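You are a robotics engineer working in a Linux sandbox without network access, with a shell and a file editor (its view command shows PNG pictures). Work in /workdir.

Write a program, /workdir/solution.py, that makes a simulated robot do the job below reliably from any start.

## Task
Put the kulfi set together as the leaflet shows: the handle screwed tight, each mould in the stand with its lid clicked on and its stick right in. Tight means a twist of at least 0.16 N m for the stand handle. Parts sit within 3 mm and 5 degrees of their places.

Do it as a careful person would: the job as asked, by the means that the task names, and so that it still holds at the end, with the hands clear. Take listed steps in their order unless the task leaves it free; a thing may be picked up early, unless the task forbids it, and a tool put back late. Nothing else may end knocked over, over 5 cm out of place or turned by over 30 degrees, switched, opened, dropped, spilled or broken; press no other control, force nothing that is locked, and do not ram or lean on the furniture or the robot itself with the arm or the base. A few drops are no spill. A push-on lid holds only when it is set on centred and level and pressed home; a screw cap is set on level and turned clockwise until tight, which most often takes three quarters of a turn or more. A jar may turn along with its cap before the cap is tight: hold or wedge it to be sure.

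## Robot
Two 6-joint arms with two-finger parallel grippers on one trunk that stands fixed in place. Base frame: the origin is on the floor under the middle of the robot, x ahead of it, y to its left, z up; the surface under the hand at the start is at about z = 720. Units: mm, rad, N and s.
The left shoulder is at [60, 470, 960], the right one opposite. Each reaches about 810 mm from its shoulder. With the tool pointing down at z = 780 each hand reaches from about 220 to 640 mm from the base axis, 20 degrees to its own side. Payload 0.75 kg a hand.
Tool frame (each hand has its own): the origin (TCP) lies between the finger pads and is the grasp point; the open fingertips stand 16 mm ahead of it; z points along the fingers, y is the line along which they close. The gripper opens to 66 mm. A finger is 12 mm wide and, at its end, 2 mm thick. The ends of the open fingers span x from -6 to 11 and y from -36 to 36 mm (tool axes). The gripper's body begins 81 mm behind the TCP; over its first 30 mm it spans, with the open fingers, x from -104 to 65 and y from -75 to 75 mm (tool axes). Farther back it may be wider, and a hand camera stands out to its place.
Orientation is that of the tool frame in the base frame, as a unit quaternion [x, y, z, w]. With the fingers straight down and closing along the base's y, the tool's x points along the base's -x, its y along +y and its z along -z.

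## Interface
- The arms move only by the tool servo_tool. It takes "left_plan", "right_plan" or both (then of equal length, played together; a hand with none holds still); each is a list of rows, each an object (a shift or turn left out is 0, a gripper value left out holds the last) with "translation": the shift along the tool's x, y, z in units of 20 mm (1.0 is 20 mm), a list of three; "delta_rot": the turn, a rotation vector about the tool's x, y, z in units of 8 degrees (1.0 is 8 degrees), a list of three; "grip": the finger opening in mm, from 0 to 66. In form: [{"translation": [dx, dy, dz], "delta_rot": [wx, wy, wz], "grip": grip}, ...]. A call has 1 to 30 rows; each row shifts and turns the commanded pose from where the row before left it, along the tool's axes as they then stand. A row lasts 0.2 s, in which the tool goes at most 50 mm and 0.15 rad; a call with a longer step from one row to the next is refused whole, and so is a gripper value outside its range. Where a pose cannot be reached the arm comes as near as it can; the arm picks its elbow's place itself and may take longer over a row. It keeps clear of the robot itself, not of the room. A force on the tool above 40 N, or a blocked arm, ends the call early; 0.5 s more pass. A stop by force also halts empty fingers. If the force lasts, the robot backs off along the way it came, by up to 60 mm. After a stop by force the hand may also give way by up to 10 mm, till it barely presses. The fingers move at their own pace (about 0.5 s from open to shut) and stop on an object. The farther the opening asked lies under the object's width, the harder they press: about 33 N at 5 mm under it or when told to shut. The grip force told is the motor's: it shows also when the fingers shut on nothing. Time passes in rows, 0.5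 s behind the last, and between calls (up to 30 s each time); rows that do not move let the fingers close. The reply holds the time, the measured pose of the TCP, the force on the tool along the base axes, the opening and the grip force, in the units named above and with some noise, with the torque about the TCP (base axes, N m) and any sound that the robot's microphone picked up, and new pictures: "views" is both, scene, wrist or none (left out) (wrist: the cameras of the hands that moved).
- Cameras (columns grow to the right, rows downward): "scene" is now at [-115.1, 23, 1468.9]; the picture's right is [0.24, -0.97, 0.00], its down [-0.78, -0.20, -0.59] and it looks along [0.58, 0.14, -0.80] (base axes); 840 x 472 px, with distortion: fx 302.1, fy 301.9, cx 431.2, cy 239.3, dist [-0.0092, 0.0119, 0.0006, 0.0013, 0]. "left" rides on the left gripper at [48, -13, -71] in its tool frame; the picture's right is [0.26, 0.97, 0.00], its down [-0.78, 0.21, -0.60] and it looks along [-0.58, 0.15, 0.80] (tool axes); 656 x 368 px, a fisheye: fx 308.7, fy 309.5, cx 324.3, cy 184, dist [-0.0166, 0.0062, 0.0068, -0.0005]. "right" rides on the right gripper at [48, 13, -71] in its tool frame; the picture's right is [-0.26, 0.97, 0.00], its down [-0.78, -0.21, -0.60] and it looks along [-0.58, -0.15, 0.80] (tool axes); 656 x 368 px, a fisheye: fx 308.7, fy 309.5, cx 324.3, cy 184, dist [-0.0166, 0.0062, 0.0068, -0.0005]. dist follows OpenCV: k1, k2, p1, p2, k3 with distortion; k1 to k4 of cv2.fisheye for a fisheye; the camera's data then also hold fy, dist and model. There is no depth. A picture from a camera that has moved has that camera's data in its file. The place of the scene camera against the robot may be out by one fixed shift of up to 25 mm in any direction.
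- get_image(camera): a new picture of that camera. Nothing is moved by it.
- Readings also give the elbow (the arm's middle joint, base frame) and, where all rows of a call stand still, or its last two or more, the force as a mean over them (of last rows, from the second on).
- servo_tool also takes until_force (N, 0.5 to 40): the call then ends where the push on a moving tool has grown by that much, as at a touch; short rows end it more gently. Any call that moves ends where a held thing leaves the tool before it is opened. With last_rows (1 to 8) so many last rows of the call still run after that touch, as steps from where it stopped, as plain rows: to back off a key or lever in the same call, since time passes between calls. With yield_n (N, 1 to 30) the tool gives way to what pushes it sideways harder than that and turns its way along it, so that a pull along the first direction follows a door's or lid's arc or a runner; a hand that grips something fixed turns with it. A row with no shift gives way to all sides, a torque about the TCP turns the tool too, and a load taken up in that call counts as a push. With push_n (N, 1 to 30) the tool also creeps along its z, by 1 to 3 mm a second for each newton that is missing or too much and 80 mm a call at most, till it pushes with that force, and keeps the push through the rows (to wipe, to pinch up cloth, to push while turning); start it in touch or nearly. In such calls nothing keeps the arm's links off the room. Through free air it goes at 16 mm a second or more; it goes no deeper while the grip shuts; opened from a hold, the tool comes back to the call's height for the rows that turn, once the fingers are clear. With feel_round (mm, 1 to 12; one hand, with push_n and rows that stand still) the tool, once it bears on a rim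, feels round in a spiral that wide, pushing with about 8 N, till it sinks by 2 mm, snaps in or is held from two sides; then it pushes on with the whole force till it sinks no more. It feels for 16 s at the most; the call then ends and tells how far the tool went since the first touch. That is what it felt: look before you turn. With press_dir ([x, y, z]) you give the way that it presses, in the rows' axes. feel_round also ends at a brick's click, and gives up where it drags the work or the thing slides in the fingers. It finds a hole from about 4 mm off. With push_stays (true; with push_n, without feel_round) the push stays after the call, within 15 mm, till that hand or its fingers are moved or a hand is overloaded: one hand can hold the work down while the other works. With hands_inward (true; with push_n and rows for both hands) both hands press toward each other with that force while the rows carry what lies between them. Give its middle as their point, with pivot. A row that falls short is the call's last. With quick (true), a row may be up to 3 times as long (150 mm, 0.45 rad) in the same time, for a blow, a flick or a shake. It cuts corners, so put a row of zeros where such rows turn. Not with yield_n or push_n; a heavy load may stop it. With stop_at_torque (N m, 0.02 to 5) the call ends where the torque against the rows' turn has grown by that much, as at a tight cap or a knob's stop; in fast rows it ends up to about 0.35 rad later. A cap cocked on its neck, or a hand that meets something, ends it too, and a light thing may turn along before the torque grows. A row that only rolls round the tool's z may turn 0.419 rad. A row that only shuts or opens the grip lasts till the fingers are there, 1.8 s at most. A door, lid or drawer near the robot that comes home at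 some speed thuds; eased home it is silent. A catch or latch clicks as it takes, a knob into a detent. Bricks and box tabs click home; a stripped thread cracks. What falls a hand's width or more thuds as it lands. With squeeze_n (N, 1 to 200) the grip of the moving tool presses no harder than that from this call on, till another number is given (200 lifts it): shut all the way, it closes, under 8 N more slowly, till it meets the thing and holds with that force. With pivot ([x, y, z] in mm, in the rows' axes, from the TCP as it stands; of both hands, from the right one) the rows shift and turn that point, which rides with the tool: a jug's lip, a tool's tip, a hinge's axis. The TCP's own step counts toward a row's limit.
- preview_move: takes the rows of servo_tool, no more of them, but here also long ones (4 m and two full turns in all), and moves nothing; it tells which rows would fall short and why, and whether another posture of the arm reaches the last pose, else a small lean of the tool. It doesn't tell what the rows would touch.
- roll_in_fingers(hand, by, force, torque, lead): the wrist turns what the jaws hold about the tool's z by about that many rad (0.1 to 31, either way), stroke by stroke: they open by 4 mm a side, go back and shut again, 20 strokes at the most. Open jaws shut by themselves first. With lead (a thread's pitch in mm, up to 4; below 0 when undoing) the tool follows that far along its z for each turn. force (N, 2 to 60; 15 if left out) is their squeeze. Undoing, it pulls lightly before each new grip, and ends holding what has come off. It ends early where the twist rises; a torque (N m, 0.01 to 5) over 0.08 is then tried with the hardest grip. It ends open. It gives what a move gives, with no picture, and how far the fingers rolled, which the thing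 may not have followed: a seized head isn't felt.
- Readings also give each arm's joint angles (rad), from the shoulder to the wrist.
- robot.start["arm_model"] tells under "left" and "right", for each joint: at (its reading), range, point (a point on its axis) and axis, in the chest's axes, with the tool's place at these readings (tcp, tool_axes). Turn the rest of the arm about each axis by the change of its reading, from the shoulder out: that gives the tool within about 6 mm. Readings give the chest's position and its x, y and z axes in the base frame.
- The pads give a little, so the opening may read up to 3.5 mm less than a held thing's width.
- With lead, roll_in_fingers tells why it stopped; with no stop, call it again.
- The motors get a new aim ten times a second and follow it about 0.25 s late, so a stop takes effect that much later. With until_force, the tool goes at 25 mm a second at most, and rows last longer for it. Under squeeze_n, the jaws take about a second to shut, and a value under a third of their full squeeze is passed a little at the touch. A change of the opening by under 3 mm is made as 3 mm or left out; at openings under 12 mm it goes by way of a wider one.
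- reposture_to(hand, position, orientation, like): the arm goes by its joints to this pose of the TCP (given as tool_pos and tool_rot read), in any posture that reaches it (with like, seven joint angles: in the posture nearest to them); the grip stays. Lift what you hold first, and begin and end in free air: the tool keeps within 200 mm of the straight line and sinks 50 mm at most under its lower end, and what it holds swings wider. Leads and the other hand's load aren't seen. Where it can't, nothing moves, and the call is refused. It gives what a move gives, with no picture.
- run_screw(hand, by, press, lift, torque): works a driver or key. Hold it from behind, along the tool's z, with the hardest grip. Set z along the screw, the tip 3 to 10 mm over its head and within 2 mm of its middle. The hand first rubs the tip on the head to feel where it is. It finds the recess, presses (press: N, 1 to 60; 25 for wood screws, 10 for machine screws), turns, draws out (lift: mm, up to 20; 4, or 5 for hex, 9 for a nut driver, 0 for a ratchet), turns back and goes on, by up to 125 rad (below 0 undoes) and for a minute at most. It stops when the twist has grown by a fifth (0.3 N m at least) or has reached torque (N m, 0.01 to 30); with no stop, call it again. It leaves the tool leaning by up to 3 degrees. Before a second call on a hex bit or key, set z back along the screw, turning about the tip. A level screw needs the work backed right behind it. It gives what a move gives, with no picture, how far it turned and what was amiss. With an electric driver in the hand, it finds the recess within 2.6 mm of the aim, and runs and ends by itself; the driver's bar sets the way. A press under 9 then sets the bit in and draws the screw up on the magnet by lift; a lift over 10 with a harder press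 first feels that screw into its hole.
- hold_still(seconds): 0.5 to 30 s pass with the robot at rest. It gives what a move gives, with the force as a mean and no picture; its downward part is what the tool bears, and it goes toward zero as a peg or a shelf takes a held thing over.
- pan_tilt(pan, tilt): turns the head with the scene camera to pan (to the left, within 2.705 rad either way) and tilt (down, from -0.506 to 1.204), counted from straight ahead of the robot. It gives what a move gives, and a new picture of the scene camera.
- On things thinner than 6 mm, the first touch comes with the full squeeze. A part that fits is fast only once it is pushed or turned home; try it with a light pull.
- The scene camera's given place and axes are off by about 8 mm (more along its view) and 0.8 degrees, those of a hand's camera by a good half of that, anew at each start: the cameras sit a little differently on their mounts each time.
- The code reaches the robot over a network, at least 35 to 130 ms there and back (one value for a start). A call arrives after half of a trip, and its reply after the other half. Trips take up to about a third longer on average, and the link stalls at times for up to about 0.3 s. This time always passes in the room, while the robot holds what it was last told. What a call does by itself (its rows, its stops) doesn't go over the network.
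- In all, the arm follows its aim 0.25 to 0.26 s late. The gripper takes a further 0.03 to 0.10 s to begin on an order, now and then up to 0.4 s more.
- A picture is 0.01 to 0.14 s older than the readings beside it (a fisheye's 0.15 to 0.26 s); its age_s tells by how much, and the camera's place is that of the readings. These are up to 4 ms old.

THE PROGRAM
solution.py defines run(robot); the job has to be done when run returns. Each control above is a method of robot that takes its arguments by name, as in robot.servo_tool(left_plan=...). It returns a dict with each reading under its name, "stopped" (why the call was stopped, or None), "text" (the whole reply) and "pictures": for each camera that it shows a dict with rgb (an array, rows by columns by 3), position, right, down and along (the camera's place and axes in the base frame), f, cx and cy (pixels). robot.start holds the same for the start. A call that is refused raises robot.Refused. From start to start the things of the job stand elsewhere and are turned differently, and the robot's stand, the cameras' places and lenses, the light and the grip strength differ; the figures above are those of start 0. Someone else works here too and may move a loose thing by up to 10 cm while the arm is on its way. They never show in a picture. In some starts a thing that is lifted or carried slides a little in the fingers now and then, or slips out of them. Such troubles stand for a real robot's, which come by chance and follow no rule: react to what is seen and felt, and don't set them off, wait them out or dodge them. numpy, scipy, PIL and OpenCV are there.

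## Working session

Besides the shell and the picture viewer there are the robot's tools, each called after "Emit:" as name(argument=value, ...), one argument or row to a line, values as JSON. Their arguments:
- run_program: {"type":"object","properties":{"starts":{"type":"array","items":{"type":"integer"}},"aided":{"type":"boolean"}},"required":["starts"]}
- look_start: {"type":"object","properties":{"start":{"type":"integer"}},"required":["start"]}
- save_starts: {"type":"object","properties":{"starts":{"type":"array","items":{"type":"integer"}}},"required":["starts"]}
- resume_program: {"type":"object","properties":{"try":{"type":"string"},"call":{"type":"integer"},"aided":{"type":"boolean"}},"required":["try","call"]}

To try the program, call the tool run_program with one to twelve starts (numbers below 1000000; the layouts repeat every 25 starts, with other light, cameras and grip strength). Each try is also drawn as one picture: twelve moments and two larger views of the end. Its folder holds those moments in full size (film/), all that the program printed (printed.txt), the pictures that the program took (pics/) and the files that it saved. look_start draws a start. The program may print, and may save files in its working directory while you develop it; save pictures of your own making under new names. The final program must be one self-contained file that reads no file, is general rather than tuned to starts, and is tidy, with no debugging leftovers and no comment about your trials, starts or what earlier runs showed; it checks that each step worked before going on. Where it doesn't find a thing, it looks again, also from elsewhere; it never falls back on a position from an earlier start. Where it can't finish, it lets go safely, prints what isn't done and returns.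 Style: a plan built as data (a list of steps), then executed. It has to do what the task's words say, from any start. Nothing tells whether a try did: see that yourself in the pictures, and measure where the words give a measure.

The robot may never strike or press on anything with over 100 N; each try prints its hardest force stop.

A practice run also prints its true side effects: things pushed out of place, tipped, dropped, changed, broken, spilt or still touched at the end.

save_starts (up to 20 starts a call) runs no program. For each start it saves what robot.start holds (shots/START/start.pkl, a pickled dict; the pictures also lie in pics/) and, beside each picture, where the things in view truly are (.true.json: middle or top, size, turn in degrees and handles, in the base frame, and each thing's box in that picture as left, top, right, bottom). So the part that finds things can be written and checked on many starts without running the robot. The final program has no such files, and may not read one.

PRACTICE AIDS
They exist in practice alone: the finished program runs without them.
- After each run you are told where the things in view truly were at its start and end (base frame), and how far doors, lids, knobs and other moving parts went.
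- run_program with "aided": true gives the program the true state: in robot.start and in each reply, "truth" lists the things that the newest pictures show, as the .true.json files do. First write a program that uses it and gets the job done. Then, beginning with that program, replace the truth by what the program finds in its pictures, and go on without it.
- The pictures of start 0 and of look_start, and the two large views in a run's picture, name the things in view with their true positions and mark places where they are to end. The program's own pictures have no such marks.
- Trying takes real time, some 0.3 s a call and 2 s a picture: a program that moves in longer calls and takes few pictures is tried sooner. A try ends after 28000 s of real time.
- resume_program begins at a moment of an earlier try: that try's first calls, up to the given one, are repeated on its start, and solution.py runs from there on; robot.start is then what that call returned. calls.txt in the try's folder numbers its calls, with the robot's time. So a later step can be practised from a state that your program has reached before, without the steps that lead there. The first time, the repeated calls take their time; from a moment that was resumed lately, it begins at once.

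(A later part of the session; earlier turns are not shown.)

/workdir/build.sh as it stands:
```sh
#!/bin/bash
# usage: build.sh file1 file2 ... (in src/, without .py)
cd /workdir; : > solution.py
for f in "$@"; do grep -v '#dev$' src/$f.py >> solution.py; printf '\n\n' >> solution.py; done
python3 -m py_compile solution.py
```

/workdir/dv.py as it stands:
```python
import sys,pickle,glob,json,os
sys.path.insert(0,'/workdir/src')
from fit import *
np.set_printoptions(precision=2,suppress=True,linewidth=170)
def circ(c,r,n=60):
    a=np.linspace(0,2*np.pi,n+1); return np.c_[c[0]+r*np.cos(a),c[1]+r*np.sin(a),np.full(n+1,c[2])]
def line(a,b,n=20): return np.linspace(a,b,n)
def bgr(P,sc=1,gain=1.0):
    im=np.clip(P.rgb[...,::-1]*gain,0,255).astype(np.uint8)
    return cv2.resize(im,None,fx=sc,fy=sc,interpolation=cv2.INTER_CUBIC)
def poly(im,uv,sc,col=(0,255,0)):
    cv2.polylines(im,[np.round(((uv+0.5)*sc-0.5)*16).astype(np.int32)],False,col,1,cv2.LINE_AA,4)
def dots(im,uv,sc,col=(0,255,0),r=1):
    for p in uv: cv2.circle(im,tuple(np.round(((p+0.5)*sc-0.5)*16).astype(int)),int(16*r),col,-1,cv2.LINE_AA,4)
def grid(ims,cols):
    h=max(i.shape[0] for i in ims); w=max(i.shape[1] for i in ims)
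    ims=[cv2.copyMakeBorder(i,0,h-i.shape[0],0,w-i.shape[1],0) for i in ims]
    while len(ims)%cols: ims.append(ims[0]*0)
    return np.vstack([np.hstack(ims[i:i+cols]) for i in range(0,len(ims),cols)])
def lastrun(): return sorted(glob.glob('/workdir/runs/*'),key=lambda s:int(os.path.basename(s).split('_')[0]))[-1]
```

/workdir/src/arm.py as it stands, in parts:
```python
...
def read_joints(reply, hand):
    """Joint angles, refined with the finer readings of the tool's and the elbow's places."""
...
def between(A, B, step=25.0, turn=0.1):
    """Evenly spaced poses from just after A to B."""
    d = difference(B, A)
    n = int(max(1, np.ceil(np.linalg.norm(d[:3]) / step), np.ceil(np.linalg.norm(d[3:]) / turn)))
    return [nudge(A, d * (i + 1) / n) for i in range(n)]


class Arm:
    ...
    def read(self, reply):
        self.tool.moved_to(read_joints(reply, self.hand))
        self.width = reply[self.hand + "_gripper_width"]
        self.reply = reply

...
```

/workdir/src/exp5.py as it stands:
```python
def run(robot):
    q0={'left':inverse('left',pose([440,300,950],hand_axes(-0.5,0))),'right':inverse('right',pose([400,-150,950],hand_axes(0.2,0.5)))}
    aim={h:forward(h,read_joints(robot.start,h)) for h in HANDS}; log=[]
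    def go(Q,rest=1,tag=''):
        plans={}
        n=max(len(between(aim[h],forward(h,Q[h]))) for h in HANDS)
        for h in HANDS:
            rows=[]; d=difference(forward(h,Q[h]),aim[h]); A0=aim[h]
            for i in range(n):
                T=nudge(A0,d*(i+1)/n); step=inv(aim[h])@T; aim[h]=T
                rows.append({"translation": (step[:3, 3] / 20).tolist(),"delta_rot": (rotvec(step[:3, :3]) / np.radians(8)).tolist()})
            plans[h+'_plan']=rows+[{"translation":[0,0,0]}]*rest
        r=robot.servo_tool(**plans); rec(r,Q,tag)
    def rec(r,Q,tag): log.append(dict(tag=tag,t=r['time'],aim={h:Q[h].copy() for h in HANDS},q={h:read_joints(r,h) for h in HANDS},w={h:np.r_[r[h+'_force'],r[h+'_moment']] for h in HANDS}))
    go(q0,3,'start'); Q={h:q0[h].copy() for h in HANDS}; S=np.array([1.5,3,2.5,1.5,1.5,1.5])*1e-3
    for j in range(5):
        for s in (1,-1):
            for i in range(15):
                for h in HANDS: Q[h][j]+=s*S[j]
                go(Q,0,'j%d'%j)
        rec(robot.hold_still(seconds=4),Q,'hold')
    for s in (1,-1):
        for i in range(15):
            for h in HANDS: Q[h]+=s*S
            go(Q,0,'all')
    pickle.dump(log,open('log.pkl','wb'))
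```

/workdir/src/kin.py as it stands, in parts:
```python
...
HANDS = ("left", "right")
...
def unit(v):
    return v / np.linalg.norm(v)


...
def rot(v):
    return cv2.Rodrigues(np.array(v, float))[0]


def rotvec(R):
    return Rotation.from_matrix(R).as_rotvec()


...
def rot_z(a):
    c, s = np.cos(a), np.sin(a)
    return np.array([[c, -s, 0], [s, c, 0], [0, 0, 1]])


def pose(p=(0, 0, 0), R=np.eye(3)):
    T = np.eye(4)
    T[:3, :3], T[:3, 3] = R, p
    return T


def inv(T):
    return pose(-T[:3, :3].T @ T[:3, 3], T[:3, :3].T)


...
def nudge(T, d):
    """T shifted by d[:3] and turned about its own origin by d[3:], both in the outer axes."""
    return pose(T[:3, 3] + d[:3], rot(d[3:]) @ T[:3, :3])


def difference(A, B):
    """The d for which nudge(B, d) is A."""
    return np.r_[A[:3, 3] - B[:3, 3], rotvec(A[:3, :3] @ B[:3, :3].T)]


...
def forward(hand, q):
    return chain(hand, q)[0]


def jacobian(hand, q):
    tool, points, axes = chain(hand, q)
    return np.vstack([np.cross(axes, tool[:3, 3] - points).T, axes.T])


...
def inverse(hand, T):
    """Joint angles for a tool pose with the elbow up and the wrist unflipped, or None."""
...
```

View /workdir/v/a.png

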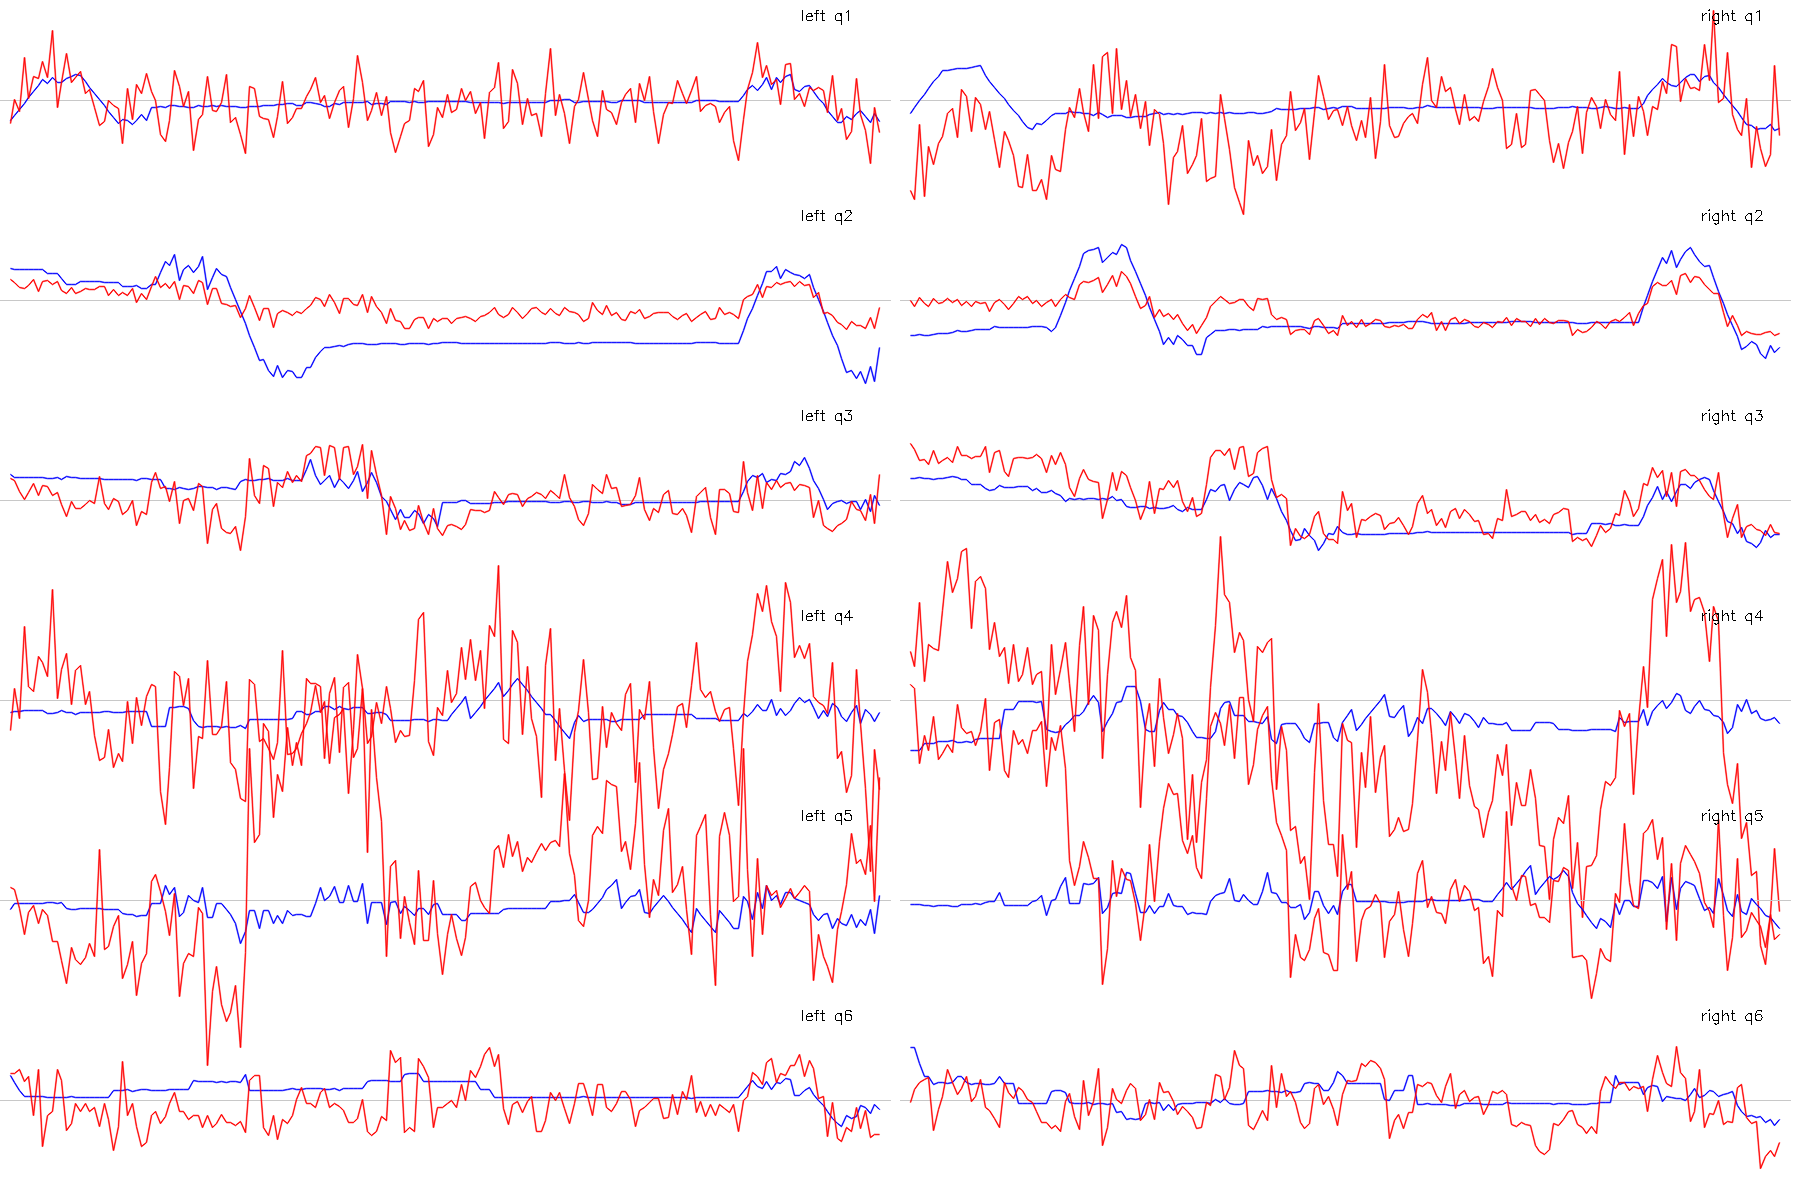

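```bash
cd /workdir && cat > t9.py <<'E'
from dv import *
L=pickle.load(open('runs/009_start0/log.pkl','rb')); rng=np.random.default_rng(0)
def qz(x,s): return np.round(x/s)*s
def gs(M,a,b):
    A=M[:,:,a]/np.linalg.norm(M[:,:,a],axis=1,keepdims=True); B=M[:,:,b]-A*(A*M[:,:,b]).sum(1,keepdims=True); B/=np.linalg.norm(B,axis=1,keepdims=True)
    O=np.zeros_like(M); O[:,:,a]=A; O[:,:,b]=B; c=3-a-b; O[:,:,c]=np.cross(O[:,:,(c+1)%3],O[:,:,(c+2)%3]); return Rotation.from_matrix(O)
H={}
for s in (0.01,0.005,1/256,1/128): H['quat%.4f'%s]=lambda R,s=s:Rotation.from_quat(qz(R.as_quat(),s))
for s in (0.01,):
    H['mat']=lambda R,s=s:Rotation.from_matrix(qz(R.as_matrix(),s))
    for a,b in((2,1),(2,0),(0,1)): H['gs%d%d'%(a,b)]=lambda R,s=s,a=a,b=b:gs(qz(R.as_matrix(),s),a,b)
for s in (0.01,np.radians(.5),np.radians(1)):
    H['rv%.4f'%s]=lambda R,s=s:Rotation.from_rotvec(qz(R.as_rotvec(),s))
    for o in('xyz','XYZ'): H[o+'%.4f'%s]=lambda R,s=s,o=o:Rotation.from_euler(o,qz(R.as_euler(o),s))
for h in HANDS:
    A=np.array([l['aim'][h] for l in L]); Q=np.array([l['q'][h] for l in L]); R=Rotation.from_matrix([forward(h,a)[:3,:3] for a in A])
    Ji=np.array([np.linalg.inv(jacobian(h,a))[:,3:] for a in A]); e=(Q-A); idx=np.r_[32:93,156:186]
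    for k,f in H.items():
        best=(0,)
        for i in range(1200):
            o=rng.uniform(-0.008,0.008,3)*(i>0); R1=Rotation.from_rotvec(o)*R; d=(f(R1)*R1.inv()).as_rotvec(); p=np.einsum('nij,nj->ni',Ji,d)
            c=np.corrcoef(np.diff(p[idx,4]),np.diff(e[idx,4]))[0,1]
            if i==0: c0=c
            if c>best[0]: best=(round(c,2),o*1e3,round(np.corrcoef(np.diff(p[idx,3]),np.diff(e[idx,3]))[0,1],2))
        print(h,k,round(c0,2),best)
E
time python3 t9.py
```

```text
left quat0.0100 -0.02 (np.float64(0.28), array([ 7.83, -4.19,  2.56]), np.float64(-0.2))
left quat0.0050 -0.1 (np.float64(0.33), array([ 3.28,  2.23, -2.69]), np.float64(-0.19))
left quat0.0039 0.05 (np.float64(0.2), array([-0.2 ,  5.46,  4.14]), np.float64(-0.05))
left quat0.0078 -0.21 (np.float64(0.32), array([ 0.46, -6.47, -7.11]), np.float64(-0.09))
left mat -0.08 (np.float64(0.31), array([ 6.97, -1.18,  0.8 ]), np.float64(-0.14))
left gs21 -0.11 (np.float64(0.23), array([ 6.17, -0.6 , -3.06]), np.float64(-0.02))
left gs20 -0.11 (np.float64(0.21), array([-3.77, -1.03, -0.77]), np.float64(0.01))
left gs01 -0.04 (np.float64(0.24), array([-5.9 ,  5.72, -3.72]), np.float64(0.14))
left rv0.0100 -0.09 (np.float64(0.33), array([-1.29, -2.16,  0.52]), np.float64(-0.01))
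left xyz0.0100 -0.04 (np.float64(0.24), array([-2.3 ,  3.77,  3.62]), np.float64(-0.03))
left XYZ0.0100 -0.08 (np.float64(0.22), array([-1.94, -1.17,  5.98]), np.float64(0.09))
left rv0.0087 -0.05 (np.float64(0.38), array([-7.14, -6.97,  7.46]), np.float64(0.24))
left xyz0.0087 0.05 (np.float64(0.15), array([ 7.09, -5.72,  7.84]), np.float64(0.1))
left XYZ0.0087 0.1 (np.float64(0.32), array([ 1.86,  0.82, -6.84]), np.float64(-0.2))
left rv0.0175 0.18 (np.float64(0.44), array([1.88, 3.91, 5.83]), np.float64(-0.11))
left xyz0.0175 -0.03 (np.float64(0.29), array([ 1.35, -7.24,  6.6 ]), np.float64(0.08))
left XYZ0.0175 -0.02 (np.float64(0.35), array([ 5.84, -3.92,  0.55]), np.float64(-0.08))
right quat0.0100 0.05 (np.float64(0.22), array([-0.33,  2.1 , -2.12]), np.float64(-0.09))
right quat0.0050 -0.17 (np.float64(0.34), array([ 4.05, -2.74,  2.05]), np.float64(0.16))
right quat0.0039 -0.1 (np.float64(0.34), array([-4.86,  6.95,  7.21]), np.float64(-0.12))
right quat0.0078 0.04 (np.float64(0.35), array([-7.86,  3.69,  4.33]), np.float64(-0.05))
right mat 0.15 (np.float64(0.27), array([-6.57,  1.86, -7.3 ]), np.float64(0.08))
right gs21 0.16 (np.float64(0.25), array([-5.78,  1.77, -7.57]), np.float64(0.1))
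right gs20 0.16 (np.float64(0.25), array([-7.59,  1.53, -5.19]), np.float64(0.1))
right gs01 0.02 (np.float64(0.28), array([4.34, 5.82, 7.6 ]), np.float64(0.19))
right rv0.0100 -0.17 (np.float64(0.32), array([-2.98, -7.7 , -1.71]), np.float64(0.03))
right xyz0.0100 0.04 (np.float64(0.23), array([ 5.04,  1.07, -4.75]), np.float64(-0.19))
right XYZ0.0100 -0.17 (np.float64(0.31), array([-6.64,  5.67,  1.5 ]), np.float64(0.3))
right rv0.0087 -0.01 (np.float64(0.3), array([-0.82, -7.36, -1.18]), np.float64(0.12))
right xyz0.0087 -0.09 (np.float64(0.32), array([ 4.23, -5.05, -0.39]), np.float64(0.04))
right XYZ0.0087 0.07 (np.float64(0.24), array([-3.55,  1.37, -4.2 ]), np.float64(-0.16))
right rv0.0175 -0.12 (np.float64(0.32), array([-4.84, -3.16,  0.8 ]), np.float64(0.19))
right xyz0.0175 -0.08 (np.float64(0.26), array([-2.32,  6.89,  3.61]), np.float64(0.15))
right XYZ0.0175 0.01 (np.float64(0.24), array([ 1.64, -6.49, -6.49]), np.float64(0.17))
real	0m22.501s
user	0m22.524s
sys	0m0.080s
```

```bash
cd /workdir && python3 - <<'E'
s=open('src/exp5.py').read()
s=s.replace("def go(Q,rest=1,tag=''):","def go(Q,rest=1,tag='',m=1):").replace("for h in HANDS)\n        for h in HANDS:\n            rows","for h in HANDS)*m\n        for h in HANDS:\n            rows")
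i=s.index("    for j in range(5):")
s=s[:i]+'''    def cart(d,tag,m=1):
        for h in HANDS:
            R=rot_z(q0[h][0]); Q[h]=inverse(h,nudge(forward(h,Q[h]),np.r_[R@d[:3],R@d[3:]]))
        go(Q,0,tag,m)
    cart([10,0,-10,0,0,0],'pre')
    for i in range(20): cart([0.5,0,-1,0,0,0],'shift')
    for i in range(8): cart([1,0,-2,0,0,0],'slowshift',10)
    for i in range(24): cart([0.3,0,-0.3,0,0.0015,0],'pitch')
    for i in range(8): cart([1,0,-2,0,0.005,0],'slowpitch',10)
    for i in range(5):
        cart([-10,0,20,0,0,0],'B'); cart([10,0,-20,0,0,0],'A')
    for i in range(5):
        cart([-10,0,20,0,0.03,0],'Br'); cart([10,0,-20,0,-0.03,0],'Ar')
    for i in range(20): cart([0,0.7,0,0,0,0],'side')
    for i in range(6): cart([0,0,0,0,0,0],'zero')
    for i in range(10): cart([0,0,0,0,0,0.3],'roll')
    pickle.dump(log,open('log.pkl','wb'))
'''
open('src/exp5.py','w').write(s)
E
./build.sh kin cam fit shapes parts world arm exp3 exp5
```

```text
(no output)
```

Emit:
run_program(
  starts=[0],
  aided=true,
)

```text
start 0: the program ran to its end; ended at 129 s after 118 calls; force stops 0; side effects: none; picture: runs/010_start0/film.png
truly, at the start (base frame, mm): kulfi stand middle [466.0, 189.0, 754.0], turned -113.0 degrees; kulfi mould middle [270.0, 291.0, 765.0], turned 1.0 degrees; kulfi stick middle [603.0, 35.0, 785.0], turned -121.0 degrees; kulfi mould middle [276.0, 373.0, 765.0], turned 137.0 degrees; kulfi stick middle [578.0, -8.0, 785.0], turned -121.0 degrees; kulfi mould middle [392.0, 331.0, 765.0], turned -141.0 degrees; kulfi stick middle [552.0, -51.0, 785.0], turned -121.0 degrees; kulfi mould middle [349.0, 504.0, 765.0], turned 122.0 degrees; kulfi stick middle [525.0, -92.0, 785.0], turned -121.0 degrees; mould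 lid middle [269.0, 37.0, 731.0], turned -55.0 degrees; mould lid middle [286.0, -73.0, 731.0], turned -88.0 degrees; mould lid middle [400.0, 4.0, 731.0], turned -97.0 degrees; mould lid middle [412.0, -134.0, 731.0], turned -80.0 degrees; stand handle middle [540.0, 377.0, 785.0], turned -69.0 degrees; stick block middle [565.0, -28.0, 740.0], turned -121.0 degrees
truly, at the end (base frame, mm): kulfi stand middle [466.0, 189.0, 754.0], turned -113.0 degrees; kulfi mould middle [270.0, 291.0, 765.0], turned 1.0 degrees; kulfi stick middle [603.0, 35.0, 785.0], turned -121.0 degrees; kulfi mould middle [276.0, 373.0, 765.0], turned 137.0 degrees; kulfi stick middle [578.0, -8.0, 785.0], turned -121.0 degrees; kulfi mould middle [392.0, 331.0, 765.0], turned -141.0 degrees; kulfi stick middle [552.0, -51.0, 785.0], turned -121.0 degrees; kulfi mould middle [349.0, 504.0, 765.0], turned 122.0 degrees; kulfi stick middle [525.0, -92.0, 785.0], turned -121.0 degrees; mould lid middle [269.0, 37.0, 731.0], turned -55.0 degrees; mould lid middle [286.0, -73.0, 731.0], turned -88.0 degrees; mould lid middle [400.0, 4.0, 731.0], turned -97.0 degrees; mould lid middle [412.0, -134.0, 731.0], turned -80.0 degrees; stand handle middle [540.0, 377.0, 785.0], turned -69.0 degrees; stick block middle [565.0, -28.0, 740.0], turned -121.0 degrees; leaflet middle [800.0, 110.0, 853.0], turned -87.0 degrees
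```

```bash
cd /workdir; cat > t7.py <<'E'
from dv import *
L=pickle.load(open(lastrun()+'/log.pkl','rb'))
im=np.full((1000,1800,3),255,np.uint8)
for k,h in enumerate(HANDS):
    A=np.array([l['aim'][h] for l in L]); Q=np.array([l['q'][h] for l in L]); E=(Q-A)*1e3
    x=k*900+10+np.arange(len(A))*880/len(A)
    for i,l in enumerate(L):
        if l['tag']!=L[i-1]['tag'] and l['tag']!=L[i-2]['tag']: cv2.line(im,(int(x[i]),0),(int(x[i]),1000),(200,200,200)); cv2.putText(im,l['tag'],(int(x[i]),12+12*(i%2)),0,0.4,0)
    for j in range(6):
        sc=5; y0=j*160+100; cv2.line(im,(k*900,y0),(k*900+890,y0),(200,200,200))
        cv2.polylines(im,[np.c_[x,y0-E[:,j]*sc].astype(np.int32)],False,(0,0,255),1,cv2.LINE_AA)
        dots(im,np.c_[x,y0-E[:,j]*sc],1,(0,0,200),1.5); cv2.putText(im,'%s q%d'%(h,j+1),(k*900+800,y0-40),0,0.5,0)
cv2.imwrite('v/a.png',im)
E
python3 t7.py
```

```text
(no output)
```

View /workdir/v/a.png

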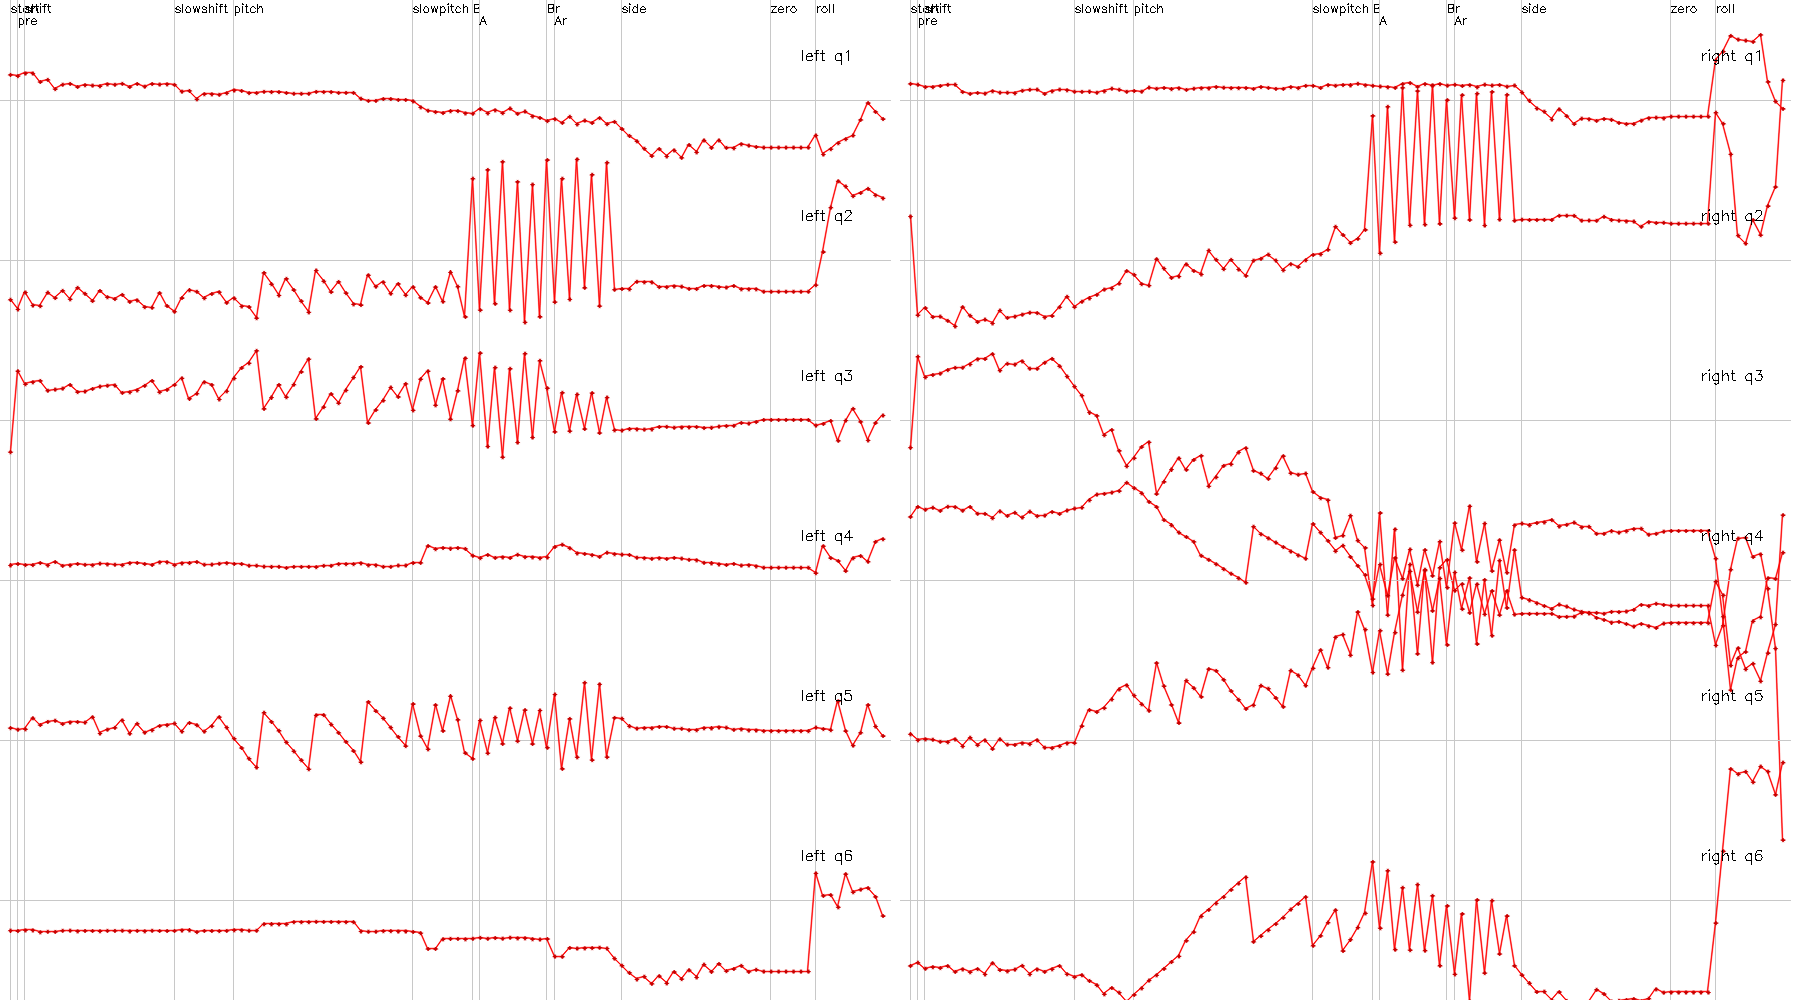

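```bash
cd /workdir
cat > t10.py <<'E'
from dv import *
L=pickle.load(open('runs/010_start0/log.pkl','rb'))
np.set_printoptions(precision=1)
for h in HANDS:
    T=[forward(h,l['q'][h]) for l in L]; A=[forward(h,l['aim'][h]) for l in L]
    print(h,L[30]['aim'][h])
    for i,l in enumerate(L):
        if l['tag'] in('pitch',) or (l['tag'] in('slowshift','slowpitch')):
            d=difference(T[i],T[i-1]); e=difference(T[i],A[i]); R=T[i][:3,:3]
            print(l['tag'][:6],'dpos',d[:3],'drot base',d[3:]*1e3,'tool',R.T@d[3:]*1e3,' err',e[:3],e[3:]*1e3)
E
python3 t10.py
```

```text
left [-0.4  0.4  1.6  0.   1.2  0.1]
slowsh dpos [ 0.6 -0.4 -1.8] drot base [-0.4  0.4  0.1] tool [ 0.6  0.1 -0.1]  err [-1.4  2.8  2.5] [ 2.7 -0.9  8.1]
slowsh dpos [ 0.5 -0.8 -3.6] drot base [ 1.3  2.1 -1.6] tool [-0.1  2.5  1.6]  err [-1.8  2.4  0.9] [4.  1.2 6.6]
slowsh dpos [ 1.7 -0.7 -1.5] drot base [-0.3 -0.8  0.1] tool [-0.1 -0.8 -0.1]  err [-1.   2.1  1.4] [3.7 0.4 6.7]
slowsh dpos [ 0.4 -1.  -2.2] drot base [ 0.3  0.2 -1.4] tool [-0.2  0.3  1.4]  err [-1.5  1.5  1.2] [4.  0.6 5.2]
slowsh dpos [ 0.7  0.1 -2.1] drot base [-0.6 -0.1  1. ] tool [ 0.5 -0.3 -1. ]  err [-1.7  2.   1.2] [3.4 0.5 6.2]
slowsh dpos [ 0.8 -0.4 -2.2] drot base [ 0.6  1.3 -0. ] tool [0.1 1.4 0. ]  err [-1.8  2.   1. ] [4.  1.8 6.2]
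slowsh dpos [ 1.4 -0.6 -1.3] drot base [-0.2 -0.7 -0.1] tool [-0.2 -0.7  0.1]  err [-1.3  1.8  1.6] [3.9 1.  6. ]
slowsh dpos [ 1.  -0.3 -1.5] drot base [-1.  -2.4  0.2] tool [-0.3 -2.6 -0.2]  err [-1.2  1.9  2.1] [ 2.9 -1.4  6.2]
pitch dpos [-0.   0.2 -1.4] drot base [1.  2.6 0.5] tool [ 0.3  2.7 -0.5]  err [-1.5  2.3  1. ] [ 3.3 -0.2  6.7]
pitch dpos [ 0.1 -0.1 -0.2] drot base [ 0.   0.1 -0.1] tool [0.  0.1 0.1]  err [-1.7  2.3  1.2] [ 2.7 -1.4  6.6]
pitch dpos [ 0.3 -0.4 -0.5] drot base [-0.2  0.3 -0.2] tool [0.3 0.2 0.2]  err [-1.6  2.1  1. ] [ 1.9 -2.5  6.4]
pitch dpos [0. 0. 0.] drot base [0. 0. 0.] tool [0. 0. 0.]  err [-1.9  2.2  1.3] [ 1.3 -3.9  6.4]
pitch dpos [ 1.2 -0.4 -1.1] drot base [ 3.9  9.1 -0.9] tool [0.9 9.9 0.9]  err [-1.   1.9  0.5] [4.6 3.9 5.5]
pitch dpos [ 0.1 -0.1  0.1] drot base [-0.2 -0.3 -0. ] tool [ 0.  -0.3  0. ]  err [-1.2  1.9  0.9] [3.8 2.2 5.4]
pitch dpos [0. 0. 0.] drot base [0. 0. 0.] tool [0. 0. 0.]  err [-1.5  2.   1.2] [3.2 0.8 5.4]
pitch dpos [ 1.2 -0.7 -1.1] drot base [-0.2  0.1 -0.1] tool [0.2 0.  0.1]  err [-0.6  1.5  0.3] [ 2.4 -0.4  5.3]
pitch dpos [-0. -0. -0.] drot base [ 0.2 -0.1 -0.7] tool [-0.2  0.   0.7]  err [-0.9  1.6  0.6] [ 2.  -1.9  4.7]
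pitch dpos [0. 0. 0.] drot base [0. 0. 0.] tool [0. 0. 0.]  err [-1.2  1.7  0.9] [ 1.4 -3.2  4.7]
pitch dpos [0. 0. 0.] drot base [0. 0. 0.] tool [0. 0. 0.]  err [-1.4  1.9  1.2] [ 0.8 -4.6  4.7]
pitch dpos [ 1.3 -0.4 -0.7] drot base [3.5 8.  0.3] tool [ 0.7  8.7 -0.3]  err [-0.4  1.6  0.8] [3.7 2.  5. ]
pitch dpos [-0.3  0.2  0. ] drot base [ 0.9  1.5 -0.1] tool [-0.1  1.8  0.1]  err [-0.9  1.8  1.2] [4.  2.1 4.9]
pitch dpos [-0.   0.  -0.1] drot base [ 0.   0.1 -0. ] tool [0.  0.1 0. ]  err [-1.2  2.   1.4] [3.5 0.8 4.9]
pitch dpos [ 1.  -0.4 -0.7] drot base [ 0.3 -0.1 -0.2] tool [-0.3  0.1  0.2]  err [-0.5  1.6  1. ] [ 3.1 -0.6  4.7]
pitch dpos [0. 0. 0.] drot base [0. 0. 0.] tool [0. 0. 0.]  err [-0.8  1.8  1.3] [ 2.5 -2.   4.7]
pitch dpos [0. 0. 0.] drot base [0. 0. 0.] tool [0. 0. 0.]  err [-1.   1.9  1.6] [ 1.9 -3.4  4.7]
pitch dpos [-0.1 -0.5 -0.8] drot base [0.7 1.  0.6] tool [-0.1  1.2 -0.6]  err [-1.4  1.5  1. ] [ 2.  -3.7  5.3]
pitch dpos [ 0.8 -0.7  0.2] drot base [ 3.1  7.7 -0.2] tool [1.  8.3 0.2]  err [-0.9  1.   1.5] [4.5 2.6 5. ]
pitch dpos [0. 0. 0.] drot base [0. 0. 0.] tool [0. 0. 0.]  err [-1.2  1.1  1.8] [3.9 1.3 5. ]
pitch dpos [ 0.   0.1 -1.2] drot base [0.9 2.7 0.4] tool [ 0.5  2.8 -0.4]  err [-1.4  1.3  0.9] [4.2 2.6 5.4]
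pitch dpos [0. 0. 0.] drot base [0. 0. 0.] tool [0. 0. 0.]  err [-1.7  1.5  1.2] [3.6 1.2 5.4]
pitch dpos [ 1.  -0.5 -0.7] drot base [ 0.1 -0.4 -0.2] tool [-0.3 -0.3  0.2]  err [-0.9  1.1  0.8] [ 3.  -0.5  5.2]
pitch dpos [0. 0. 0.] drot base [0. 0. 0.] tool [0. 0. 0.]  err [-1.2  1.2  1.1] [ 2.4 -1.9  5.2]
slowpi dpos [ 0.8 -0.4 -1.2] drot base [ 4.4  8.7 -0.3] tool [0.2 9.7 0.4]  err [-1.4  1.2  1.9] [4.8 2.2 4.8]
slowpi dpos [ 0.2 -0.7 -2.8] drot base [ 1.1  2.4 -1. ] tool [0.1 2.7 1. ]  err [-2.   1.   1.2] [3.9 0.  3.8]
slowpi dpos [ 1.2 -0.1 -2. ] drot base [4.2 1.3 1.2] tool [-3.   3.1 -1.4]  err [-1.8  1.2  1.2] [ 6.1 -3.2  5.1]
slowpi dpos [ 1.  -0.7 -1.5] drot base [3.7 9.5 0. ] tool [ 1.3 10.2  0.1]  err [-1.8  0.9  1.7] [7.8 1.7 5. ]
slowpi dpos [ 0.5 -0.3 -2.1] drot base [ 1.   2.  -2.2] tool [-0.1  2.2  2.2]  err [-2.1  1.1  1.6] [ 6.7 -0.9  2.8]
slowpi dpos [ 1.6 -0.6 -2.4] drot base [3.9 8.9 0.4] tool [ 0.8  9.7 -0.3]  err [-1.4  0.9  1.2] [8.6 3.5 3.1]
slowpi dpos [ 0.4 -0.1 -2.3] drot base [ 1.4  2.8 -0. ] tool [0.1 3.1 0. ]  err [-2.   1.2  0.9] [8.  1.7 3.1]
slowpi dpos [ 0.6 -0.5 -1. ] drot base [-0.6 -1.1 -0.3] tool [ 0.  -1.2  0.3]  err [-2.3  1.   1.9] [ 5.3 -3.9  2.7]
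right [ 0.9  0.3  1.7 -0.5  0.7  1. ]
slowsh dpos [ 1.1  1.2 -0.3] drot base [ 3.1 -2.4 -0. ] tool [-2.2 -3.   1.2]  err [-3.3  0.2  1.5] [3.4 6.6 8.9]
slowsh dpos [ 0.7  0.6 -2.1] drot base [-2.   1.1 -1.8] tool [2.4 1.5 0.8]  err [-3.2 -0.   1.4] [1.4 7.7 7.1]
slowsh dpos [ 0.9  1.1 -1.4] drot base [-0.2  0.5 -0.9] tool [0.6 0.5 0.8]  err [-2.9  0.3  2. ] [1.1 8.2 6.1]
slowsh dpos [ 0.7  1.  -2.2] drot base [0.5 0.5 0.1] tool [-0.6  0.4  0.2]  err [-2.8  0.5  1.8] [1.6 8.7 6.2]
slowsh dpos [ 1.2  1.6 -1.2] drot base [ 0.8 -1.6  1.4] tool [-1.1 -1.7 -1.1]  err [-2.2  1.4  2.6] [2.4 7.1 7.7]
slowsh dpos [ 0.1  0.4 -2.6] drot base [-1.7  1.8 -1.4] tool [1.9 2.1 0.6]  err [-2.7  1.   2. ] [0.7 8.9 6.2]
slowsh dpos [ 1.4  1.3 -1.2] drot base [ 0.5 -1.1 -0.4] tool [-0.1 -1.2  0.5]  err [-2.   1.6  2.8] [1.2 7.7 5.9]
slowsh dpos [ 1.1  1.2 -2.3] drot base [-0.1  0.9  0. ] tool [-0.   0.9 -0. ]  err [-1.5  2.   2.5] [1.  8.6 5.9]
pitch dpos [ 0.1  0.2 -0.3] drot base [-0.1  0.1  0.2] tool [-0.   0.1 -0.3]  err [-1.6  2.   2.5] [2.1 7.7 6.1]
pitch dpos [ 0.1 -0.   0. ] drot base [ 0.  -0.1 -0. ] tool [ 0.  -0.1  0.1]  err [-1.8  1.8  2.8] [3.3 6.7 6.1]
pitch dpos [ 0.   0.4 -0.3] drot base [-0.8 -0.1  0.8] tool [ 0.4  0.  -1.1]  err [-1.9  2.   2.8] [3.6 5.6 6.8]
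pitch dpos [1.7 0.7 0.1] drot base [-5.2  1.  -4.3] tool [6.4 2.1 1.5]  err [-0.5  2.4  3.2] [-0.4  5.7  2.4]
pitch dpos [0.3 0.5 0.2] drot base [ 1.4 -2.2  2.1] tool [-1.8 -2.4 -1.4]  err [-0.4  2.7  3.7] [2.1 2.6 4.5]
pitch dpos [0.2 0.2 0. ] drot base [ 1.5 -0.8  0.5] tool [-1.4 -1.1  0.2]  err [-0.4  2.7  4.1] [4.8 0.8 5.1]
pitch dpos [ 0.1  0.3 -0.9] drot base [-0.4  0.2  1.3] tool [-0.3  0.3 -1.3]  err [-0.5  2.8  3.4] [5.6 0.1 6.3]
pitch dpos [ 0.2 -1.  -1.1] drot base [-7.3  4.1 -5.9] tool [8.4 5.6 2.2]  err [-0.5  1.5  2.6] [-0.5  3.3  0.4]
pitch dpos [-0.   0.1 -0.2] drot base [-0.2  0.3 -0.2] tool [0.2 0.3 0.2]  err [-0.7  1.4  2.7] [0.5 2.6 0.2]
pitch dpos [0.4 0.3 0. ] drot base [ 0.1 -1.3 -0.7] tool [ 0.5 -1.3  0.5]  err [-0.4  1.4  3. ] [ 1.7  0.4 -0.5]
pitch dpos [ 1.   0.5 -0.9] drot base [-4.6  1.9 -3. ] tool [5.  2.8 0.7]  err [0.4 1.7 2.5] [-1.7  1.3 -3.5]
pitch dpos [-0.1 -0.   0.1] drot base [-0.8  0.3 -0.3] tool [ 0.8  0.4 -0. ]  err [0.1 1.4 2.9] [-1.3  0.7 -3.8]
pitch dpos [ 0.1 -0.   0. ] drot base [ 0.  -0.1 -0. ] tool [-0.  -0.1  0.1]  err [-0.   1.2  3.2] [-0.1 -0.4 -3.9]
pitch dpos [ 0.3  0.4 -1.2] drot base [-0.8  0.9 -0.1] tool [ 0.6  1.1 -0.2]  err [0.1 1.3 2.3] [ 0.2 -0.4 -3.9]
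pitch dpos [0. 0. 0.] drot base [0. 0. 0.] tool [0. 0. 0.]  err [-0.1  1.1  2.6] [ 1.4 -1.3 -3.9]
pitch dpos [0.3 0.4 0.2] drot base [ 0.8 -0.6  0.1] tool [-0.6 -0.7  0.2]  err [0.  1.2 3.1] [ 3.3 -2.8 -3.9]
pitch dpos [-0.3  1.6 -0.9] drot base [-0.3  7.   5.7] tool [-3.7  6.8 -4.6]  err [-0.5  2.6  2.5] [4.2 3.2 1.8]
pitch dpos [ 0.1 -0.3 -0.4] drot base [-4.6  1.5 -1.4] tool [ 4.4  2.4 -0.7]  err [-0.6  2.1  2.3] [0.8 3.7 0.4]
pitch dpos [ 0.6  0.5 -0.3] drot base [-0.4  0.1 -0.6] tool [0.6 0.2 0.3]  err [-0.2  2.3  2.3] [ 1.6  2.9 -0.2]
pitch dpos [ 0.1 -0.  -0.3] drot base [-0.2  0.3 -0.2] tool [0.2 0.4 0.1]  err [-0.3  2.1  2.4] [ 2.5  2.3 -0.3]
pitch dpos [0. 0. 0.] drot base [0. 0. 0.] tool [0. 0. 0.]  err [-0.5  1.8  2.7] [ 3.6  1.3 -0.3]
pitch dpos [ 0.3 -0.2 -0.1] drot base [-5.2  2.1 -3.5] tool [5.7 3.1 0.9]  err [-0.4  1.4  2.9] [-0.4  2.4 -3.8]
pitch dpos [0.5 0.4 0.2] drot base [ 0.4 -0.4 -0.4] tool [-0.  -0.5  0.5]  err [-0.1  1.6  3.4] [ 1.2  1.  -4.3]
pitch dpos [ 0.1  0.6 -0.9] drot base [-0.4  0.8  0.3] tool [ 0.1  0.8 -0.5]  err [-0.1  1.9  2.7] [ 1.9  0.9 -3.9]
slowpi dpos [ 0.3  1.4 -1.9] drot base [-5.1  7.1  4.2] tool [ 1.3  7.9 -5.5]  err [-0.5  2.6  2.9] [0.6 4.8 0.2]
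slowpi dpos [ 1.   0.2 -1.7] drot base [-6.1  2.9 -2.7] tool [ 6.   4.2 -0.1]  err [-0.1  2.   3.2] [-1.6  4.5 -2.5]
slowpi dpos [ 0.9  1.6 -2.1] drot base [-1.1  1.1  0.3] tool [ 0.6  1.3 -0.7]  err [0.1 2.8 3.1] [ 1.1  2.5 -2.2]
slowpi dpos [ 1.8  1.1 -2. ] drot base [-6.6  2.6 -3.6] tool [6.9 3.9 0.5]  err [1.3 3.2 3.1] [-1.7  1.9 -5.9]
slowpi dpos [ 0.4  0.8 -1.4] drot base [-6.3  3.1  6.8] tool [ 2.   4.  -8.7]  err [1.  3.1 3.7] [-4.1  1.7  0.9]
slowpi dpos [ 0.5  0.5 -2.2] drot base [-2.5  1.5  0.5] tool [ 1.7  2.  -1.5]  err [0.9 2.8 3.5] [-2.8  0.1  1.5]
slowpi dpos [ 1.1  0.4 -1.1] drot base [-7.8  3.1 -4.2] tool [8.  4.8 0.6]  err [1.3 2.5 4.4] [-6.7  0.  -2.8]
slowpi dpos [ 1.4  1.4 -2.2] drot base [-1.   0.8 -0.7] tool [1.  1.  0.2]  err [2.1 3.2 4.2] [-3.9 -2.3 -3.5]
```

```bash
cd /workdir && cat > t11.py <<'E'
from dv import *
from arm import *
st=pickle.load(open('shots/0/start.pkl','rb'))
def qz(x,s): return np.round(x/s)*s if s else x
def gs(M,a,b):
    A=unit(M[:,a]); B=unit(M[:,b]-A*(A@M[:,b])); O=np.zeros((3,3)); O[:,a]=A; O[:,b]=B; c=3-a-b; O[:,c]=np.cross(O[:,(c+1)%3],O[:,(c+2)%3]); return O
Ro=Rotation.from_matrix
H={'none':lambda R:R}
for s in (0.01,0.005,0.001): H['quat%.4f'%s]=lambda R,s=s:Rotation.from_quat(qz(Ro(R).as_quat(),s)).as_matrix()
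H['mat']=lambda R:Ro(qz(R,.01)).as_matrix()
for a,b in((2,1),(2,0),(0,1)): H['gs%d%d'%(a,b)]=lambda R,a=a,b=b:gs(qz(R,.01),a,b)
for s in (0.01,np.radians(.5)):
    H['rv%.4f'%s]=lambda R,s=s:rot(qz(rotvec(R),s))
    for o in('xyz','XYZ','zyz'): H[o+'%.4f'%s]=lambda R,s=s,o=o:Rotation.from_euler(o,qz(Ro(R).as_euler(o),s)).as_matrix()
def cmds(L,h,sp,sr):
    aim={k:forward(k,read_joints(st,k)) for k in HANDS}; C=pose(st[h+'_tool_pos'],Rotation.from_quat(st[h+'_tool_rot']).as_matrix()); out=[]
    for l in L:
        if l['tag']!='hold':
            n=max(len(between(aim[k],forward(k,l['aim'][k]))) for k in HANDS)*(10 if 'slow' in l['tag'] else 1)
            d=difference(forward(h,l['aim'][h]),aim[h]); A0=a=aim[h]
            for i in range(n):
                T=nudge(A0,d*(i+1)/n); s=inv(a)@T; a=T; C=C@pose(qz(s[:3,3],sp),rot(qz(rotvec(s[:3,:3]),sr)))
            aim={k:forward(k,l['aim'][k]) for k in HANDS}
        out.append(C)
    return out
def play(a,q,b,c):
    x=np.clip(q[:-1],a[1:]+c-b,a[1:]+c+b); return x-q[1:]
def fit(A,Q):
    o=[]
    for j in range(6):
        o.append(min((np.sqrt(np.mean(play(A[:,j],Q[:,j],b,c)**2))*1e3,b*1e3,c*1e3) for b in np.arange(0,.016,.001) for c in np.arange(-.008,.009,.001)))
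    return np.array(o)
if __name__=='__main__':
  for run in('010',):
    L=pickle.load(open(f'runs/{run}_start0/log.pkl','rb'))[:-10]
    for h in HANDS:
        Q=np.array([l['q'][h] for l in L]); res=[]
        for sp,sr in((0,0),(.1,0),(.1,1e-3),(.1,1e-4)):
            C=cmds(L,h,sp,sr)
            for gp in(0,1):
              for k,f in H.items():
                A=np.array([inverse(h,pose(qz(c[:3,3],gp),f(c[:3,:3]))) for c in C]); o=fit(A,Q); res.append((o[:,0].mean(),sp,sr,gp,k,o[:,0]))
        res.sort(key=lambda r:r[0])
        for r in res[:6]+[r for r in res if r[4]=='none']: print(run,h,round(r[0],2),*r[1:])
E
time python3 t11.py 2>&1 | grep -v Warn
```

```text
010 left 1.43 0 0 0 XYZ0.0100 [0.68 1.87 2.3  0.51 2.46 0.78]
010 left 1.45 0 0 0 quat0.0010 [0.7  1.76 2.23 0.5  2.72 0.77]
010 left 1.45 0.1 0 0 XYZ0.0100 [0.69 1.86 2.13 0.51 2.78 0.76]
010 left 1.45 0.1 0.0001 0 XYZ0.0100 [0.69 1.85 2.14 0.51 2.78 0.76]
010 left 1.46 0 0 0 gs21 [0.71 1.86 2.23 0.51 2.68 0.77]
010 left 1.47 0 0 0 none [0.68 1.84 2.36 0.5  2.65 0.77]
010 left 1.47 0 0 0 none [0.68 1.84 2.36 0.5  2.65 0.77]
010 left 1.56 0.1 0.0001 0 none [0.68 1.93 2.47 0.5  3.02 0.76]
010 left 1.56 0.1 0 0 none [0.69 1.93 2.47 0.5  3.01 0.76]
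010 left 1.61 0 0 1 none [0.74 2.09 2.84 0.5  2.65 0.83]
010 left 1.69 0.1 0 1 none [0.74 2.2  2.76 0.5  3.18 0.79]
010 left 1.7 0.1 0.0001 1 none [0.72 2.2  2.77 0.5  3.18 0.81]
010 left 12.76 0.1 0.001 1 none [ 0.75 12.99 24.38  0.5  37.13  0.8 ]
010 left 12.87 0.1 0.001 0 none [ 0.68 13.06 24.71  0.5  37.54  0.73]
010 right 2.25 0.1 0 0 mat [0.45 1.9  2.24 2.41 3.77 2.75]
010 right 2.31 0.1 0 0 XYZ0.0100 [0.43 1.41 2.56 3.36 3.23 2.88]
010 right 2.32 0.1 0 0 none [0.43 1.69 2.16 3.13 3.37 3.14]
010 right 2.36 0.1 0.0001 0 quat0.0050 [0.43 1.62 2.55 2.66 3.7  3.2 ]
010 right 2.37 0.1 0 1 mat [0.51 2.1  2.35 2.47 3.85 2.92]
010 right 2.37 0.1 0.0001 0 xyz0.0087 [0.42 1.58 2.65 2.91 3.61 3.06]
010 right 2.32 0.1 0 0 none [0.43 1.69 2.16 3.13 3.37 3.14]
010 right 2.41 0.1 0 1 none [0.49 1.86 2.26 3.22 3.42 3.23]
010 right 2.45 0.1 0.0001 0 none [0.44 1.56 2.12 3.34 3.15 4.07]
010 right 2.56 0.1 0.0001 1 none [0.52 1.65 2.19 3.44 3.28 4.26]
010 right 5.12 0 0 0 none [0.42 6.06 9.87 2.57 8.87 2.95]
010 right 5.17 0 0 1 none [ 0.46  6.44 10.01  2.56  8.65  2.91]
010 right 13.18 0.1 0.001 1 none [ 0.45  7.08 11.8   9.97 25.63 24.13]
010 right 13.18 0.1 0.001 0 none [ 0.42  7.01 11.52 10.1  25.65 24.36]
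real	0m6.120s
user	0m6.282s
sys	0m0.040s
```

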